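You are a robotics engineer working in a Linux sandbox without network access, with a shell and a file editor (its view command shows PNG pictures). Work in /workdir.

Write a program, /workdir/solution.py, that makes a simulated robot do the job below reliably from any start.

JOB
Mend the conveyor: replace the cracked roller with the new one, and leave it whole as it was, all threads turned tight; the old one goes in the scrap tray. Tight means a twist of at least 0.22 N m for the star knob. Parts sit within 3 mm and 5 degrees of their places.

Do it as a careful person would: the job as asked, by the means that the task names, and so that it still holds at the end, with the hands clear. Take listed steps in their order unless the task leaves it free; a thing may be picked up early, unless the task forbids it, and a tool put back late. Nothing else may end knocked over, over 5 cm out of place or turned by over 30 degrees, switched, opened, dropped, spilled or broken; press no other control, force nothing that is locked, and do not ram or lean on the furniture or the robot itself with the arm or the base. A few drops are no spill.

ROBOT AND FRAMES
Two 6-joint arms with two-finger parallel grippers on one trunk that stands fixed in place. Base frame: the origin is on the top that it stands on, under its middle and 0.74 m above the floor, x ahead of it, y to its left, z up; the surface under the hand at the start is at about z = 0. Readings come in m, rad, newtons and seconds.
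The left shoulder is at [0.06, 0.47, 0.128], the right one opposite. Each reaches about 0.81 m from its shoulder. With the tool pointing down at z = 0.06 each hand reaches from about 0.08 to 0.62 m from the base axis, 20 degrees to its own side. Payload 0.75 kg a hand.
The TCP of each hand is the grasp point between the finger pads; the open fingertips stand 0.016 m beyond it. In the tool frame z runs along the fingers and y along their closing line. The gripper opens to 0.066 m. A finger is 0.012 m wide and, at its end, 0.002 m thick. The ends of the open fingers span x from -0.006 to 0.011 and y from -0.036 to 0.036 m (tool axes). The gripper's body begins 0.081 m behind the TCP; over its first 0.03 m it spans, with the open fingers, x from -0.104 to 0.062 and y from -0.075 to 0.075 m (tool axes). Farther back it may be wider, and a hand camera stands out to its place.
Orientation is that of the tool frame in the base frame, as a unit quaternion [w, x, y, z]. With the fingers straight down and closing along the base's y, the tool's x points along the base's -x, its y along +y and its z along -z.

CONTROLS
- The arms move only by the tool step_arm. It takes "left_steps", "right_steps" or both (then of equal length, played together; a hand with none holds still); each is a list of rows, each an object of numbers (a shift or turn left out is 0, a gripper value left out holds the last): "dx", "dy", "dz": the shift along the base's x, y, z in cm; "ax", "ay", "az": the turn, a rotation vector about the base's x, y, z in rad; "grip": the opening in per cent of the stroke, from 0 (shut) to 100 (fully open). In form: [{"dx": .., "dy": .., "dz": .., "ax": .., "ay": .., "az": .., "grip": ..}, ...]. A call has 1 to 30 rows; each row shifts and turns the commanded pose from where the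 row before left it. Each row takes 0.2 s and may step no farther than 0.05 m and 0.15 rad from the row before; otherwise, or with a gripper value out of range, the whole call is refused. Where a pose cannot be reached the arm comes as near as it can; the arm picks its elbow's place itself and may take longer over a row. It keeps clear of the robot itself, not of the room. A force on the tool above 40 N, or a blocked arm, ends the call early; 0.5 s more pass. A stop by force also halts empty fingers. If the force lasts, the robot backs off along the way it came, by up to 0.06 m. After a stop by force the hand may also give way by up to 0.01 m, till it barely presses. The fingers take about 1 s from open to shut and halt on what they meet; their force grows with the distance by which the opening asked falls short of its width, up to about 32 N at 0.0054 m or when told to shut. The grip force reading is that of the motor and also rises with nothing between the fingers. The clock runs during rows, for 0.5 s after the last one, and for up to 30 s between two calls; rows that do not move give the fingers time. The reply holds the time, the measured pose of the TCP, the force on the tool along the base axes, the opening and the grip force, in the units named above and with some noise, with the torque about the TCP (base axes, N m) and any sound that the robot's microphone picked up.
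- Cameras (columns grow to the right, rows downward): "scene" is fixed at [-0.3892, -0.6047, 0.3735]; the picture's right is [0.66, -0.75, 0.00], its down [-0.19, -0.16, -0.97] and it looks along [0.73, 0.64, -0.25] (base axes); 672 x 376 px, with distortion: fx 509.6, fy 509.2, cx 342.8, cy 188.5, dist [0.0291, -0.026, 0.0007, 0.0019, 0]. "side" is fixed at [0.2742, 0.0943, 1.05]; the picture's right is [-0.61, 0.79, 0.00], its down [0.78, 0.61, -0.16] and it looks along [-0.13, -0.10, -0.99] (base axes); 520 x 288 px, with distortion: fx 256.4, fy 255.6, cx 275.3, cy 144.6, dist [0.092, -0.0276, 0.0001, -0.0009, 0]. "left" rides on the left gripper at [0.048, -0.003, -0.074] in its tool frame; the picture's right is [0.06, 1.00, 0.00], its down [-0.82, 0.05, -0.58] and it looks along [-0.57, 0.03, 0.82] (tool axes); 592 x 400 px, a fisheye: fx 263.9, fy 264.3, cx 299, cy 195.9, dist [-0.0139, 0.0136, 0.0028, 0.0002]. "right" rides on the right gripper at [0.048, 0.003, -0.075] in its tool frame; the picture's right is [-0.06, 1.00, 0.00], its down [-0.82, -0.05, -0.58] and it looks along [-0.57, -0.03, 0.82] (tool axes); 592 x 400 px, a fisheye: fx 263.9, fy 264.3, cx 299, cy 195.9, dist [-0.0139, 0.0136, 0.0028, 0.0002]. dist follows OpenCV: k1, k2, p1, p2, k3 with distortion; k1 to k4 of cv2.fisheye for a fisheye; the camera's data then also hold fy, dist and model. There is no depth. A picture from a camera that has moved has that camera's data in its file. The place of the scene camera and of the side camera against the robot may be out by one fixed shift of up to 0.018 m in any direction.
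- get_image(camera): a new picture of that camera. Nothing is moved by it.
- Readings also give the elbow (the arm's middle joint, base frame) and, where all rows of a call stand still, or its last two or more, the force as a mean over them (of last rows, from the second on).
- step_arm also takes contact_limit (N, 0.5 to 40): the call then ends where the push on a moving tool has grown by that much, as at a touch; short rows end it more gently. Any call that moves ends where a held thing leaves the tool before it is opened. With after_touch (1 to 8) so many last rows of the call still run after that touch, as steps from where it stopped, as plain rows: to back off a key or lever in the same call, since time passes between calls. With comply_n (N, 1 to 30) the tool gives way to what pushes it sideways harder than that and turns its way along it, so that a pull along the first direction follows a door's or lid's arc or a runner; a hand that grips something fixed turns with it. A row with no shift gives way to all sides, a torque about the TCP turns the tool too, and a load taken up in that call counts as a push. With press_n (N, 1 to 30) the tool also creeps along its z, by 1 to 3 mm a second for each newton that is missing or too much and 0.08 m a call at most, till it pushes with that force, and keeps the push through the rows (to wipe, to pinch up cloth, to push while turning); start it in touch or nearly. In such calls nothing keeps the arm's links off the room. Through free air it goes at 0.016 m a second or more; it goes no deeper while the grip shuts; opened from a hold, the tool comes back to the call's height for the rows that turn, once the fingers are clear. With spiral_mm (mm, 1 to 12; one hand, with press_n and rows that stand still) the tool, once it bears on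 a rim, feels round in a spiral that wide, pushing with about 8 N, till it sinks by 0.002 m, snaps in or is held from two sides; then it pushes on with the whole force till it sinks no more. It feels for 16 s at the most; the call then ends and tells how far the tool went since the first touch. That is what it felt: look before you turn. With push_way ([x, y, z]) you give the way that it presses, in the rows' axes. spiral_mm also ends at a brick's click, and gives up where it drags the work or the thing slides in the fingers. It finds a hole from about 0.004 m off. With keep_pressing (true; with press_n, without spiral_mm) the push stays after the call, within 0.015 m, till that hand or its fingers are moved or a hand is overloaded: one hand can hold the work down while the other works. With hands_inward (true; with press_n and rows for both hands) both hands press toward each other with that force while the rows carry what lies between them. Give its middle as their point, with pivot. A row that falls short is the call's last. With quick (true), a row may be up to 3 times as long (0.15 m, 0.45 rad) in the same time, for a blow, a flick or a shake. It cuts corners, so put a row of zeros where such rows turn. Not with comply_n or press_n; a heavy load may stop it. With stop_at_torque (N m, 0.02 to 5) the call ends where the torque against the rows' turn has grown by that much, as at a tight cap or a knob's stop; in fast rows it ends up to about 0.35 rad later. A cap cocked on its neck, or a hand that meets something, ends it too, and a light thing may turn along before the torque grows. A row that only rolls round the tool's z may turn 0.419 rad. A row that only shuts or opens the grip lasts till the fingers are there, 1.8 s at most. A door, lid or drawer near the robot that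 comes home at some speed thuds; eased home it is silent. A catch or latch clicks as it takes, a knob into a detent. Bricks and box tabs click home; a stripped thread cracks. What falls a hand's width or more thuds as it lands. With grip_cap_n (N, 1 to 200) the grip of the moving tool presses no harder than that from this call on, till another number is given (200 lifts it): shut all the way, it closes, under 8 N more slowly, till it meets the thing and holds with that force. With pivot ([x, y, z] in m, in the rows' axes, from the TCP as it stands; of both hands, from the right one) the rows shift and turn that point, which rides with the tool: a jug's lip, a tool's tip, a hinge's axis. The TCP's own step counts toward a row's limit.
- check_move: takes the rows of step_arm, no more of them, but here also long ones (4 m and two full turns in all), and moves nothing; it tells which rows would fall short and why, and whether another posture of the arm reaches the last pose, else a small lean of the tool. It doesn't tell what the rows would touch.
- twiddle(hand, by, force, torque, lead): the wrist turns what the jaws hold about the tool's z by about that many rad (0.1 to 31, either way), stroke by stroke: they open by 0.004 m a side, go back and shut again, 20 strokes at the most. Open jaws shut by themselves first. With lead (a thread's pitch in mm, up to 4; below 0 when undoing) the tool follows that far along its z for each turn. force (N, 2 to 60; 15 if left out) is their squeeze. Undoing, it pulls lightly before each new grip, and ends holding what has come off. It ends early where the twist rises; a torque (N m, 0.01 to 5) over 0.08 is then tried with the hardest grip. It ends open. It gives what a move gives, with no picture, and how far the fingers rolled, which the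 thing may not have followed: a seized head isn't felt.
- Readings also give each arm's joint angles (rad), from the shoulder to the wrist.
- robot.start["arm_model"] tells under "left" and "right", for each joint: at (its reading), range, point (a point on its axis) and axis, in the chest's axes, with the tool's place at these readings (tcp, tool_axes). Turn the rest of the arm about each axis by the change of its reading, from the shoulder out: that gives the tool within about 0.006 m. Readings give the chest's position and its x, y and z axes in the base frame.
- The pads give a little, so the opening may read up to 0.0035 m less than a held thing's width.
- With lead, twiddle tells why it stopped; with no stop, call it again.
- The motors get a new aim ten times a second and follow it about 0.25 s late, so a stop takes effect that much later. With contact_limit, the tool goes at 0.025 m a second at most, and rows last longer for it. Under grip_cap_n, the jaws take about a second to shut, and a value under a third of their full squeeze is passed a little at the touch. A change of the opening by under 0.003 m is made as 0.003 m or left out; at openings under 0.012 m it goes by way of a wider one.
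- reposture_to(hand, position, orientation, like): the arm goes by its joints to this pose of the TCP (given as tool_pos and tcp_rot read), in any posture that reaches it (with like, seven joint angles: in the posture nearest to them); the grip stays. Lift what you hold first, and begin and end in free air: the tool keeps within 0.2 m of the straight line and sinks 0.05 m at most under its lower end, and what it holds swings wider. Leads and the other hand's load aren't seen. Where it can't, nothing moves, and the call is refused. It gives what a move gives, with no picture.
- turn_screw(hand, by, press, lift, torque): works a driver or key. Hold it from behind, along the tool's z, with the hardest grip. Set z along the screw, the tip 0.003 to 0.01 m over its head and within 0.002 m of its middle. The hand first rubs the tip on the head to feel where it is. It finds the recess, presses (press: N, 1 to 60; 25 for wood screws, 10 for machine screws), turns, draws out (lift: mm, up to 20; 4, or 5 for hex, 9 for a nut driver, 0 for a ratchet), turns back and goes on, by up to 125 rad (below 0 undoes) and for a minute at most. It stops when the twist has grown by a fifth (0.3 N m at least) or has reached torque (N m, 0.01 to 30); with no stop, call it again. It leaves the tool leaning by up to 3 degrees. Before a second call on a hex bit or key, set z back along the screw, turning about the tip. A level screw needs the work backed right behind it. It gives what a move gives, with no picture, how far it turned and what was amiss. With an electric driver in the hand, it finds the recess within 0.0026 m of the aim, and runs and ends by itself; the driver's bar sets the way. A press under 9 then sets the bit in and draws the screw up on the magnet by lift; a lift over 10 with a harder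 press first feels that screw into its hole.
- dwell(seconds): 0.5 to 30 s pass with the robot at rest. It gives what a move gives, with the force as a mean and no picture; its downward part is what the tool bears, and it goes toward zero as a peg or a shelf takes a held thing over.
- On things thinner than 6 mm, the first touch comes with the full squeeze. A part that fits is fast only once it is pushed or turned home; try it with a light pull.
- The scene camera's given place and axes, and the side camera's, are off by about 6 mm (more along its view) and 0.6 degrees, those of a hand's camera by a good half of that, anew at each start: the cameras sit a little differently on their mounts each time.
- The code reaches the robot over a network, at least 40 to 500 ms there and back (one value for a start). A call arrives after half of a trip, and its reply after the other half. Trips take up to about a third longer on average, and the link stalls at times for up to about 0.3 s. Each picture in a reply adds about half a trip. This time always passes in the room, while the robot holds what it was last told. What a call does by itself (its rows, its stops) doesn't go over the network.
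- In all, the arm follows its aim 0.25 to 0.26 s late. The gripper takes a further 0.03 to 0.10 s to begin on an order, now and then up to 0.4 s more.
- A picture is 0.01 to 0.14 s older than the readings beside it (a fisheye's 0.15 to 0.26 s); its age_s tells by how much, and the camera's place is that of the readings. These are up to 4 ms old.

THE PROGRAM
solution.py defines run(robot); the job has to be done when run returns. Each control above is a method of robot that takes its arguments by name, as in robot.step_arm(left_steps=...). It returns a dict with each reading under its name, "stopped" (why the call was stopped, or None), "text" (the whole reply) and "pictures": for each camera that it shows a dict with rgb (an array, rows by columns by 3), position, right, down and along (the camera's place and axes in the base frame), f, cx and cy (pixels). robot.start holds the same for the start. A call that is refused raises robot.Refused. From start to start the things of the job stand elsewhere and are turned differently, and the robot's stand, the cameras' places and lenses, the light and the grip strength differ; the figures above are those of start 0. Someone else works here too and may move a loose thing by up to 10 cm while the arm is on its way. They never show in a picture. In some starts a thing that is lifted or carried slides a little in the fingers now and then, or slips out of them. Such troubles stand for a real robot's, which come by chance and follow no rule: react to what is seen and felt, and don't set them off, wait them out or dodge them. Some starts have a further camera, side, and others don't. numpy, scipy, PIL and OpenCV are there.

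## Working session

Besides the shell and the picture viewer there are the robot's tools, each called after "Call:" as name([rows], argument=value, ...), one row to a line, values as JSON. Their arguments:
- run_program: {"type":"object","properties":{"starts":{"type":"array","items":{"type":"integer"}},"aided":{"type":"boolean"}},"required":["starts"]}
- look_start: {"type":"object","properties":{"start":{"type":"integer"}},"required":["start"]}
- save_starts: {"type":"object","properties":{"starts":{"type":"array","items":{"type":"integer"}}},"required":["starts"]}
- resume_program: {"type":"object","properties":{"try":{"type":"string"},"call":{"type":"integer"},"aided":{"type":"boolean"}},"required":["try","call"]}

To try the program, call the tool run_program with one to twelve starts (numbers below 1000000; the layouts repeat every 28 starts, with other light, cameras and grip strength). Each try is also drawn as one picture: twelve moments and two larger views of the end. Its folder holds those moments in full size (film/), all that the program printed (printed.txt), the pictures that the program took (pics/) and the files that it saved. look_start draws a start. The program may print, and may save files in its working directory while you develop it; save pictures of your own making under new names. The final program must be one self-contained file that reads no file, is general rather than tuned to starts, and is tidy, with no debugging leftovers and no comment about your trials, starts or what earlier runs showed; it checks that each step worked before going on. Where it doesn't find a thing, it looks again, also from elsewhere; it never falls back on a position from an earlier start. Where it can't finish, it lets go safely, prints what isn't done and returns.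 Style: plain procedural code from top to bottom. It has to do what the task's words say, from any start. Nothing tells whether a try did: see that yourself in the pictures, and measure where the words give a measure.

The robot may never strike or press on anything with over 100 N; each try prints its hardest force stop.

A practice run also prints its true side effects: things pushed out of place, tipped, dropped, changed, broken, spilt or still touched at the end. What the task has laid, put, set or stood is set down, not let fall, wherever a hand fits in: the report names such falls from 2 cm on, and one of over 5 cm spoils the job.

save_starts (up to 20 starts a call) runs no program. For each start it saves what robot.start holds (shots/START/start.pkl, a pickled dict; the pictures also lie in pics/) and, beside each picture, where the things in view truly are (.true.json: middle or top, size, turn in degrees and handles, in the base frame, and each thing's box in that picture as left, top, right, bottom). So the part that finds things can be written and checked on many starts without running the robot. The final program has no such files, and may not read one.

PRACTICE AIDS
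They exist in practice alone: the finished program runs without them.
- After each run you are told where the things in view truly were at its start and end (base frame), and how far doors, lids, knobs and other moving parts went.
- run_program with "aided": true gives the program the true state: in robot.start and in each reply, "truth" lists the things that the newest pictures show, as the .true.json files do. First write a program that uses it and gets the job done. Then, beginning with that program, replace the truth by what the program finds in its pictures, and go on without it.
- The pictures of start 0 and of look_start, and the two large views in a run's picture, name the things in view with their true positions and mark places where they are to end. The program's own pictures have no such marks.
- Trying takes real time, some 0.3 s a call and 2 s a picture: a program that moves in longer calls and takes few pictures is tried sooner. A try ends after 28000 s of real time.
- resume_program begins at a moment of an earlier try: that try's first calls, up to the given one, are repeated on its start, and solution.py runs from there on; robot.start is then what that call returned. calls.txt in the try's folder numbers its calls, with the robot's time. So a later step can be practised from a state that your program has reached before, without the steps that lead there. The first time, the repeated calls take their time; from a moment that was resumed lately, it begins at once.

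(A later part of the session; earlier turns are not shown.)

```bash
cd /workdir && wc -l src/p*.py && cat build.sh && cat ed.py && cat src/devlib.py && cat src/p1.py
```

```text
  220 src/p1.py
  232 src/p2.py
  207 src/p3.py
 1148 src/p4.py
 1807 total
#!/bin/bash
# build.sh last.py [try call]
cd /workdir/src
cat p1.py p2.py p3.py $1 devlib.py > ../solution.py
if [ -n "$2" ]; then sed -i "s/^RESUME=None/RESUME=('$2',$3)/" ../solution.py; fi
python3 -m py_compile ../solution.py
def sub(f,a,b,n=1):
    f='/workdir/src/'+f+'.py'
    s=open(f).read(); assert s.count(a)>=1,(f,a); assert n==0 or s.count(a)==1,('many',a); open(f,'w').write(s.replace(a,b))
def swap(f,first,nxt,text):
    """replace from the line that starts with `first` up to the one that starts with `nxt`"""
    f='/workdir/src/'+f+'.py'
    s=open(f).read();i=s.index('\n'+first)+1;j=s.index('\n'+nxt,i)+1
    open(f,'w').write(s[:i]+text.strip('\n')+'\n\n\n'+s[j:])

# ---- development only
import pickle as _pk, glob as _glob, os as _os, time as _time
from PIL import Image as _Im
RESUME=None
CAP=globals().get('CAP',1200)
_out=[]
def note(*a):
    if not _out: _out.append(open('o.txt','w'))
    print(len(getattr(job.robot,'calls',[])),round(job.reply['time'],1),*a,file=_out[0],flush=True)
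def mm(v): return np.round(np.array(v)*1000,1).tolist()
def deg(v): return np.round(np.degrees(v),1).tolist()
_kept=[]
def keep(arm,pic):
    assert len(_kept)<110,'too many pictures'
    _kept.append(dict(call=len(job.robot.calls),file=job.robot.calls[-1][3][arm.name],hand=arm.name,frame=pic['frame'],mount=arm.mount,gap=arm.gap,read=arm.read,q=arm.q))
    pic['kept']=_kept[-1]
class _Rec:
    def __init__(s,robot):
        s.robot=robot;s.Refused=robot.Refused;s.calls=[];s.old=[];s.start=robot.start;s.t0=_time.time();s.truth=[]
        if RESUME:
            d=_pk.load(open(f'/workdir/runs/{RESUME[0]}/rec.pkl','rb'));s.start=d['start'];s.old=d['calls'][:RESUME[1]]
    def __getattr__(s,name):
        def call(**kw):
            k=len(s.calls)
            assert _time.time()-s.t0<CAP,'time cap'
            if k<len(s.old):
                n,okw,r,files=s.old[k];assert n==name,(k,n,name)
                s.calls.append((n,okw,r,files))
                if isinstance(r,str): raise s.Refused(r)
                r=dict(r);r['pictures']={c:dict(p,rgb=np.array(_Im.open(files[c]).convert('RGB'))) for c,p in r.get('pictures',{}).items()}
                s.truth=r.get('truth',s.truth)
                return r
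            try: r=getattr(s.robot,name)(**kw)
            except s.Refused as e:
                s.calls.append((name,kw,str(e),{}));raise
            files={c:_os.path.abspath(max(_glob.glob(f'pics/*_{c}.png'),key=lambda f:int(f[5:].split('_')[0]))) for c in r.get('pictures',{})}
            s.calls.append((name,kw,dict(r,pictures={c:{a:b for a,b in p.items() if a!='rgb'} for c,p in r.get('pictures',{}).items()}),files))
            s.truth=r.get('truth',s.truth)
            if 'sound' in r.get('text','') or 'heard' in r.get('text',''): note('SOUND',[l for l in r['text'].split('\n') if 'sound' in l or 'heard' in l])
            return r
        return call
_run=run
def run(robot):
    r=_Rec(robot)
    try: _run(r)
    finally:
        _pk.dump(dict(start=r.start,calls=r.calls,kept=_kept),open('rec.pkl','wb'))
        print('real',round(_time.time()-r.t0),'cpu',round(_time.process_time()),'pics',sum(len(c[3]) for c in r.calls))
"""Mend the conveyor: knobs and guides off, the rollers swapped, guides and knobs on again.

Things are modelled as boxes and rods. They are found by their colour in the hand cameras and then
measured by fitting the model's outline. Fitting the conveyor also tells where the hand truly is.
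Lengths are in m, angles in rad; poses are 4 x 4 matrices.
"""
from types import SimpleNamespace

import cv2
import numpy as np
from scipy.spatial.transform import Rotation

cv2.setNumThreads(1)


# ---------------------------------------------------------------- poses and solids

def turn(v):
    return cv2.Rodrigues(np.array(v, float))[0]


def turn_of(R):
    return Rotation.from_matrix(R).as_rotvec()


def frame(p=(0, 0, 0), R=np.eye(3)):
    T = np.eye(4)
    T[:3, :3], T[:3, 3] = R, p
    return T


def level(p, yaw=0.):
    return frame(p, turn([0, 0, yaw]))


def down(p, yaw=0.):
    """A tool pose with the fingers straight down."""
    return level(p, yaw) @ np.diag([-1., 1, -1, 1])


def raised(T, dz):
    return frame([0, 0, dz]) @ T


def turned(v, pivot):
    R = turn(v)
    return frame(pivot - R @ pivot, R)


def inv(T):
    return frame(-T[:3, :3].T @ T[:3, 3], T[:3, :3].T)


def put(T, P):
    return np.asarray(P) @ T[:3, :3].T + T[:3, 3]


def apart(A, B):
    """The shift and the turn that lead from pose A to pose B."""
    return np.r_[B[:3, 3] - A[:3, 3], turn_of(B[:3, :3] @ A[:3, :3].T)]


def between(A, B, share):
    d = apart(A, B) * share
    return frame(A[:3, 3] + d[:3], turn(d[3:]) @ A[:3, :3])


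def heading(T):
    return np.arctan2(T[1, 0], T[0, 0])


def length(v):
    return np.linalg.norm(v, axis=-1)


def unit(v):
    return v / np.maximum(length(v), 1e-12)[..., None]


def ramp(x, zero, one):
    return np.clip((x - zero) / (one - zero), 0, 1)


NONE, GREY, BLUE, WARM, RED, DARK, YELLOW, BROWN = range(8)


def box(low, high, colour=GREY):
    low, high = np.array(low, float), np.array(high, float)
    return 'box', frame((low + high) / 2), abs(high - low) / 2, colour


def rod(a, b, radius, colour=GREY):
    a, b = np.array(a, float), np.array(b, float)
    R = Rotation.align_vectors([unit(b - a)], [[0, 0, 1]])[0].as_matrix()
    return 'rod', frame((a + b) / 2, R), np.array([radius, radius, length(b - a) / 2]), colour


def moved(T, solids):
    return [(kind, T @ F, half, colour) for kind, F, half, colour in solids]


def clearance(P, solids):
    """The distance of each point from the nearest solid, below zero inside one."""
    nearest = np.ones(P.shape[:-1])
    for kind, F, half, _ in solids:
        p = abs(put(inv(F), P))
        if kind == 'box':
            d = p - half
        else:
            d = np.stack([length(p[..., :2]), p[..., 2]], -1) - half[1:]
        nearest = np.minimum(nearest, length(np.maximum(d, 0)) + np.minimum(d.max(-1), 0))
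    return nearest


def cast(solids, rays):
    """The depth and the colour that each ray from the origin meets first."""
    depth, met = np.full(len(rays), np.inf), np.full(len(rays), NONE)
    for kind, F, half, colour in solids:
        o, d = inv(F)[:3, 3], rays @ F[:3, :3]
        d = np.where(abs(d) < 1e-9, 1e-9, d)
        a, b = (-half - o) / d, (half - o) / d
        near, far = np.minimum(a, b), np.maximum(a, b)
        if kind == 'box':
            enter, leave = near.max(1), far.min(1)
        else:
            a, b = d[:, 0] ** 2 + d[:, 1] ** 2, d[:, :2] @ o[:2]
            square = b * b - a * (o[:2] @ o[:2] - half[0] ** 2)
            root = np.sqrt(np.maximum(square, 0))
            enter = np.where(square > 0, np.maximum((-b - root) / a, near[:, 2]), np.inf)
            leave = np.minimum((-b + root) / a, far[:, 2])
        hit = (enter < leave) & (enter > 0) & (enter < depth)
        depth[hit], met[hit] = enter[hit], colour
    return depth, met


def outline(solids, pitch):
    """Points, directions and colours along the solids' edges, as seen from the origin."""
    points, ways, shades = [], [], []
    for kind, F, half, colour in solids:
        p, t, lines = [], [], []
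        if kind == 'box':
            lines = [(np.roll([0, a, b], axis) * half, axis) for axis in range(3) for a in (-1, 1) for b in (-1, 1)]
        else:
            o = inv(F)[:3, 3]
            if length(o[:2]) > 1.02 * half[0]:
                sides = np.arctan2(o[1], o[0]) + np.array([-1, 1]) * np.arccos(half[0] / length(o[:2]))
                lines = [(np.array([np.cos(a), np.sin(a), 0]) * half, 2) for a in sides]
            a = np.linspace(0, 2 * np.pi, max(8, int(2 * np.pi * half[0] / pitch)), endpoint=False)
            for end in (-1, 1):
                p.append(np.column_stack([np.cos(a), np.sin(a), end + 0 * a]) * half)
                t.append(np.column_stack([-np.sin(a), np.cos(a), 0 * a]))
        for middle, axis in lines:
            n, way = max(1, int(2 * half[axis] / pitch)), np.eye(3)[axis]
            p.append(middle + ((np.arange(n)[:, None] + .5) / n * 2 - 1) * half[axis] * way)
            t.append(np.tile(way, (n, 1)))
        points.append(put(F, np.vstack(p)))
        ways.append(np.vstack(t) @ F[:3, :3].T)
        shades.append(np.full(len(points[-1]), colour))
    return np.vstack(points), np.vstack(ways), np.concatenate(shades)


# ---------------------------------------------------------------- the parts

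# The conveyor's frame: origin on the table under its middle, the rollers along x.
WALL_TOP, FLANGE_TOP, AXLE_HEIGHT, STUD_TOP = .050, .054, .046, .066
STUD_X, UPRIGHT_X = .072, .057
SLOTS = (-.09, -.03, .03, .09)
ROLLER_RADIUS, KNOB_HEIGHT = .016, .042
THREAD_PITCH, KNOB_TWIST = .001, .34

FRAME = [box([s * .055, -.125, 0], [s * .085, .125, WALL_TOP]) for s in (-1, 1)] \
    + [rod([s * STUD_X, 0, WALL_TOP], [s * STUD_X, 0, STUD_TOP], .003) for s in (-1, 1)] \
    + [box([-.014, -.152, 0], [.014, .152, .005], NONE)]
# A guide: origin under the middle of its upright, x along it, the flange towards -y. The rods are the stud's hole.
HOLE = np.array([0, -.015, .004])
GUIDE = [box([-.125, -.028, 0], [.125, .002, .004], BLUE), box([-.125, -.002, 0], [.125, .002, .026], BLUE),
         rod(HOLE - [0, 0, .001], HOLE, .0035, BLUE), rod(HOLE - [0, 0, .001], HOLE + [0, 0, .00002], .0035)]
# A guide that lies on its upright, in a frame on the table under the upright's edge.
TOPPLED = frame([0, -.026, .002], turn([-np.pi / 2, 0, 0]))
# A guide that stands on both its edges like a tent, over the same middle line.
TENT_ROLL = 2.44
TENTED = frame([0, -.0145, .0212], turn([TENT_ROLL, 0, 0]))
# A guide's middle, and points along its long edges as counted from there.
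GUIDE_MIDDLE = np.array([0, -.013, .013])
GUIDE_EDGES = np.array([[x, y, z] for x in np.linspace(-.125, .125, 40)
                        for y, z in ((.015, -.013), (.015, .013), (-.015, -.013))])
# A roller: origin in its middle, x along it.
ROLLER = [rod([-.0502, 0, 0], [.0502, 0, 0], .0159, WARM), rod([-.064, 0, 0], [.064, 0, 0], .004)]
# A knob: origin under its hub.
KNOB = [rod([0, 0, 0], [0, 0, .030], .010, DARK), rod([0, 0, .030], [0, 0, KNOB_HEIGHT], .0124, DARK)] \
    + [moved(level([0, 0, 0], a), [rod([.0115, 0, .030], [.0115, 0, KNOB_HEIGHT], .0049, DARK)])[0]
       for a in np.arange(5) * 2 * np.pi / 5]
TRAY_FLOOR = .004
TRAY = [box([-.09, -.05, 0], [.09, .05, TRAY_FLOOR], RED)] \
    + [box([s * .087, -.05, 0], [s * .09, .05, .035], RED) for s in (-1, 1)] \
    + [box([-.09, s * .047, 0], [.09, s * .05, .035], RED) for s in (-1, 1)]
CRADLE = [box([-.04, -.03, 0], [.04, .03, .005], BROWN), box([-.04, -.02, 0], [.04, .02, .011], BROWN)]


def tipped(angle):
    """The pose of a knob that is tipped over this far, in a frame on the table under its middle."""
    height = max(r * np.sin(angle) - h * np.cos(angle) for r, h in ((.01, -.0257), (.0142, .0163)))
    return frame([0, 0, height], turn([0, angle, 0])) @ level([0, 0, -.0257], np.pi)


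def guide_seat(side):
    return level([side * UPRIGHT_X, 0, WALL_TOP], side * np.pi / 2)


def knob_seat(side):
    return level([side * STUD_X, 0, FLANGE_TOP])


def roller_seat(y):
    return level([0, y, AXLE_HEIGHT])


WHOLE = FRAME + [s for side in (-1, 1) for s in moved(guide_seat(side), GUIDE) + moved(knob_seat(side), KNOB)] \
    + [s for y in SLOTS for s in moved(roller_seat(y), ROLLER)]
```

```bash
cd /workdir && cat src/p2.py
```

```text
# ---------------------------------------------------------------- pictures

# The outline of a finger's face that the hand camera sees, in the tool frame, with the jaws shut.
FINGER = np.array([[16.87, 18.63, -23.06], [8.88, .58, 17.48], [-.67, -.08, 15.73], [-27.17, 7.29, -56.73]]) / 1000
CELL = .004
GRID = np.stack(np.meshgrid(np.arange(-.28, .72, CELL), np.arange(-.72, .72, CELL), indexing='ij'), -1)


def camera_frame(pic):
    U, _, V = np.linalg.svd(np.column_stack([pic['right'], pic['down'], pic['along']]))
    return frame(pic['position'], U @ V)


def project(pic, P):
    """Points in a hand camera's frame to pixels."""
    k, r = pic['dist'], np.maximum(length(P[..., :2]), 1e-9)
    a = np.arctan2(r, P[..., 2])
    bent = a * (1 + k[0] * a ** 2 + k[1] * a ** 4 + k[2] * a ** 6 + k[3] * a ** 8)
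    return P[..., :2] * (bent / r)[..., None] * [pic['f'], pic['fy']] + [pic['cx'], pic['cy']]


def rays(pic, uv):
    scale = np.array([pic['f'], pic['fy']])
    guess = (uv - [pic['cx'], pic['cy']]) / scale
    for _ in range(4):
        a = np.maximum(length(guess), 1e-9)[..., None]
        ray = np.concatenate([guess * np.sin(a) / a, np.cos(a)], -1)
        guess = guess + (uv - project(pic, ray)) / scale
    return ray


def sample(image, uv, border=cv2.BORDER_REPLICATE):
    at = uv.astype(np.float32).reshape(len(uv), -1, 2)
    return cv2.remap(image, at, None, cv2.INTER_LINEAR, borderMode=border).reshape(uv.shape[:-1] + image.shape[2:])


def in_sight(pic, uv):
    return sample(pic['sight'], uv, cv2.BORDER_CONSTANT) == 255


def across(pic, P, ways):
    """Where edge points fall in the picture, and the edges' normals there."""
    uv = project(pic, P)
    t = unit(project(pic, P + 1e-4 * ways) - uv)
    return uv, np.column_stack([-t[:, 1], t[:, 0]])


def prepare(pic, mount, gap):
    """Adds a white-balanced image, its brightness, and the part that the fingers leave in sight."""
    rgb = pic['rgb'].astype(np.float32)
    some = rgb[::3, ::3].reshape(-1, 3)
    grey = some[(some.max(1) > 60) & (some.max(1) < 250) & (some.min(1) > .72 * some.max(1))]
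    gain = 1 / np.median(grey / grey.mean(1, keepdims=True), 0) if len(grey) > 50 else np.ones(3)
    height, width = rgb.shape[:2]
    sight = np.zeros((height, width), np.uint8)
    cv2.circle(sight, (round(pic['cx']), round(pic['cy'])), width // 2 - 6, 255, -1)
    jaw = np.vstack([[.035, .15, -.04], [.03, .045, -.037], [.026, .012, -.04], FINGER,
                     [-.03, .008, -.08], [-.03, .1, -.12]])
    finger = np.vstack([FINGER[0] + .45 * (FINGER[0] - FINGER[1]), FINGER[1:]])
    for side in (-1, 1):
        for corners, closing in ((jaw, [[width / 2 + side * width, 2 * height]]), (finger, np.zeros((0, 2)))):
            P = (corners + [0, gap / 2, 0]) * [1, side, 1]
            uv = project(pic, put(inv(mount), np.vstack([np.linspace(a, b, 8) for a, b in zip(P, P[1:])])))
            cv2.fillPoly(sight, [np.round(np.vstack([uv, closing])).astype(np.int32)], 0)
    sight[-30:] = 0
    return dict(pic, image=cv2.GaussianBlur(rgb * gain.astype(np.float32), (0, 0), .5),
                bright=float(np.percentile(rgb.max(2), 80)), sight=cv2.erode(sight, np.ones((7, 7), np.uint8)))


def colours(pic, rgb):
    """How far each pixel has each colour, from 0 to about 1."""
    r, g, b = rgb[..., 0], rgb[..., 1], rgb[..., 2]
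    has = np.zeros(rgb.shape[:-1] + (8,), np.float32)
    rich, hue = (r - b) / (r + b + 30), (r - g) / np.maximum(r - b, 1)
    # Colours pale as the red channel nears its limit.
    warmth = rich * (1 + 1.5 * ramp(r, 200, 245))
    has[..., BLUE] = ramp(-rich, .04, .2)
    has[..., WARM] = ramp(warmth, .08, .4) * ramp(hue, .85, .7)
    has[..., RED] = ramp(warmth, .1, .25) * ramp(hue, .7, .85)
    has[..., YELLOW] = ramp(warmth, .1, .25) * ramp(hue, .38, .28)
    has[..., BROWN] = ramp(warmth, .1, .2) * ramp(hue, .28, .38) * ramp(hue, .85, .7)
    has[..., DARK] = 1.6 * ramp(np.log((rgb.max(-1) + 5) / pic['bright']), 0, -2) * ramp(abs(rich), .3, .12)
    return has


def find_mount(pic, given, gap):
    """Where the camera truly sits in the tool frame, from the fingers' outline in its picture."""
    P, ways = [], []
    for side in (-1, 1):
        corners = (FINGER + [0, gap / 2, 0]) * [1, side, 1]
        for a, b, shares in zip(corners, corners[1:], ((.15, .93, 12), (.3, .7, 3), (.05, .85, 14))):
            P.append(a + np.linspace(*shares)[:, None] * (b - a))
            ways.append(np.tile(-side * unit(b - a), (shares[2], 1)))
    P, ways, x = np.vstack(P), np.vstack(ways), np.zeros(6)
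    grey = pic['rgb'].max(2).astype(np.float32)
    bright = np.percentile(grey, 75)

    def mount(x):
        return frame(given[:3, 3] + .004 * x[:3], turn(.005 * x[3:]) @ given[:3, :3])

    def misses(x):
        return ((project(pic, put(inv(mount(x)), P)) - seen) * normal).sum(1)

    for reach in (30, 20, 10, 5, 3):
        T = inv(mount(x))
        uv, normal = across(pic, put(T, P), ways @ T[:3, :3].T)
        steps = np.arange(-reach - 4, reach + 4.01, .5)
        profile = sample(grey, uv[:, None] + steps[:, None] * normal[:, None])
        outer, inner = profile[:, :-8], profile[:, 8:]
        drop = np.log((outer + 15) / (inner + 15)) * ramp(inner / bright, .8, .5) * ramp(outer / bright, .4, .7)
        window = np.clip(drop.argmax(1)[:, None] + np.arange(-2, 11), 0, len(steps) - 1)
        slope = np.maximum(-np.diff(np.take_along_axis(profile, window, 1)), 0) ** 2
        seen = uv + ((slope * (steps[window][:, :-1] + .25)).sum(1) / (slope.sum(1) + 1e-9))[:, None] * normal
        for _ in range(5):
            x = descend(misses, x, 4 * (drop.max(1) > .2) / (1 + (6 * misses(x) / reach) ** 2))
    return mount(x) if np.mean(abs(misses(x)) < .7) > .5 else given


def descend(misses, x, weights):
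    """One least-squares step, with x held lightly to zero."""
    r = misses(x)
    J = np.column_stack([(misses(x + e) - r) / 1e-3 for e in np.eye(len(x)) * 1e-3])
    return x - np.linalg.solve(J.T @ (J * weights[:, None]) + np.eye(len(x)), J.T @ (weights * r) + x)


def visible_edges(pic, solids, others, shades, pitch):
    """The points of the solids' outline at which one of these colours ends, with inward normals."""
    P, ways, inside = outline([s for s in solids if s[3] in shades], pitch)
    uv, normal = across(pic, P, ways)
    keep = in_sight(pic, uv) & in_sight(pic, uv + 3 * normal) & in_sight(pic, uv - 3 * normal)
    keep &= cast(solids + others, unit(P))[0] > length(P) - .0008
    P, uv, normal, inside = P[keep], uv[keep], normal[keep], inside[keep]
    met = np.array([cast(solids + others, rays(pic, uv + s * normal))[1] for s in (-3, -.3, .3, 3)])
    backwards = met[2] != inside
    normal[backwards], met[:, backwards] = -normal[backwards], met[::-1, backwards]
    keep = (met[2:] == inside).all(0) & (met[:2] != inside).all(0)
    return P[keep], uv[keep], normal[keep], inside[keep], met[1, keep]


def seek(pic, uv, normal, inside, outside, reach):
    """Finds the change of colour along each normal; gives its place and how plain it is."""
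    steps = np.arange(-reach - 3, reach + 3.01, .5)
    at = uv[:, None] + steps[:, None] * normal[:, None]
    along = np.column_stack([-normal[:, 1], normal[:, 0]])[:, None]
    rgb = sum(sample(pic['image'], at + s * along) for s in (-1, 0, 1)) / 3
    has, each, n = colours(pic, rgb), np.arange(len(uv)), len(steps) - 12
    lead = has[each, :, inside] - has[each, :, outside]
    rise = sum(lead[:, 6 + a:6 + a + n] - lead[:, 6 - a:6 - a + n] for a in (1, 2, 4, 6)) / 4
    rise *= ramp(has[each, :, inside][:, 11:11 + n], .1, .45) * in_sight(pic, at[:, 6:-6])
    best = (rise * (1 - .25 * (steps[6:-6] / reach) ** 2)).argmax(1)
    window = best[:, None] + np.arange(13)
    piece = rgb[each[:, None], window]
    change = piece[:, -2:].mean(1) - piece[:, :2].mean(1)
    slope = np.maximum((np.diff(piece, axis=1) * change[:, None]).sum(2), 0) ** 2
    offset = (slope * (steps[window][:, :-1] + .25)).sum(1) / (slope.sum(1) + 1e-9)
    return uv + offset[:, None] * normal, ramp(rise[each, best], .1, .3)


def fit(pic, T, solids, others, spread, pivot=None, reaches=(12, 6, 3, 2), shades=None):
    """Fits a model's outline to the picture. T, the others and the pivot are in the camera's frame.

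    spread says how far T may be off along and about its own axes. Gives the pose, the number of
    outline points that were met, and their share of those in sight.
    """
    pivot = T[:3, 3] if pivot is None else pivot
    axes = np.kron(np.eye(2), T[:3, :3]) * spread
    shades = shades or [solids[0][3]]
    pitch = np.clip(length(T[:3, 3]) / 60, .001, .003) if DARK in shades else .003

    def change(x):
        d = axes @ x
        return frame(d[:3]) @ turned(d[3:], pivot)

    def misses(x):
        return ((project(pic, put(change(x), P)) - seen) * normal).sum(1)

    x = np.zeros(6)
    for reach in reaches:
        P, uv, normal, inside, outside = visible_edges(pic, moved(change(x) @ T, solids), others, shades, pitch)
        if len(P) < 8:
            return T, 0, 0.
        P = put(inv(change(x)), P)
        seen, plain = seek(pic, uv, normal, inside, outside, reach)
        for scale in np.array([.5, .35, .25, .2, .2]) * reach:
            x = descend(misses, x, plain / (1 + (misses(x) / scale) ** 2) ** 2 / max(1., scale) ** 2 / 2)
    met = (plain > .3) & (abs(misses(x)) < 1.2)
    pic['debug'] = dict(uv=project(pic, put(change(x), P)), seen=seen, met=met, r=misses(x), P=put(inv(T), P))  # DEV
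    return change(x) @ T, int(met.sum()), met.mean()


def slid_to_hole(pic, T):
    """A guide's pose in the camera's frame, slid along the guide to where its stud's hole is seen, if it is."""
    places, angles = np.arange(-.07, .07, .0005), np.arange(16) * np.pi / 8
    ring, blue = np.column_stack([np.cos(angles), np.sin(angles), 0 * angles]), []
    for radius in (.002, .0055):
        uv = project(pic, put(T, HOLE + places[:, None, None] * [1, 0, 0] + radius * ring))
        seen = in_sight(pic, uv)
        share = (colours(pic, sample(pic['image'], uv))[..., BLUE] * seen).sum(1) / np.maximum(seen.sum(1), 1)
        blue.append(np.where(seen.sum(1) > 3, share, np.nan))
    scores = np.nan_to_num(blue[1] - blue[0]) - 2 * abs(places)
    pic['hole'] = np.round([scores.max(), 1000 * places[scores > scores.max() - .05].mean()], 2).tolist()  # DEV
    return T @ frame([places[scores > scores.max() - .05].mean(), 0, 0]) if scores.max() > .35 else T


def table_view(pic, height, hidden_by=()):
    """The colours on a level plane, cell by cell of GRID, and which cells are in sight."""
    P = put(inv(pic['frame']), np.dstack([GRID, np.full(GRID.shape[:2], height)]))
    uv = project(pic, P)
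    seen = in_sight(pic, uv) & (P[..., 2] > 0) & (length(P) < 2.2 * (pic['frame'][2, 3] - height))
    seen[seen] = cast(moved(inv(pic['frame']), hidden_by), unit(P[seen]))[1] == NONE
    return colours(pic, sample(pic['image'], uv)) * seen[..., None], seen


def match(view, solids, shades, yaws):
    """How well the solids, seen from above, match the view with their origin at each cell.

    shades maps the solids' colours to the colours to look for. Gives the best score and its yaw.
    """
    n = int(max(length(F[:2, 3]) + length(half) for _, F, half, _ in solids) / CELL) + 5
    cells = np.mgrid[-n:n + 1, -n:n + 1].reshape(2, -1).T * CELL
    met = cast(moved(frame([0, 0, -9]), solids), unit(np.c_[cells, np.full(len(cells), -9.)]))[1]
    scores = np.zeros((len(yaws),) + view.shape[:2], np.float32)
    for own, sought in shades.items():
        body = (met == own).reshape(2 * n + 1, -1).astype(np.float32)
        rim = cv2.dilate(body, np.ones((9, 9))) - cv2.dilate(body, np.ones((3, 3)))
        stencil, plane = (body / body.sum() - rim / rim.sum()) / len(shades), view[..., sought].copy()
        for score, yaw in zip(scores, yaws):
            spin = cv2.getRotationMatrix2D((n, n), np.degrees(yaw), 1)
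            score += cv2.filter2D(plane, -1, cv2.warpAffine(stencil, spin, body.shape), borderType=cv2.BORDER_CONSTANT)
    return scores.max(0), np.array(yaws)[scores.argmax(0)]
```

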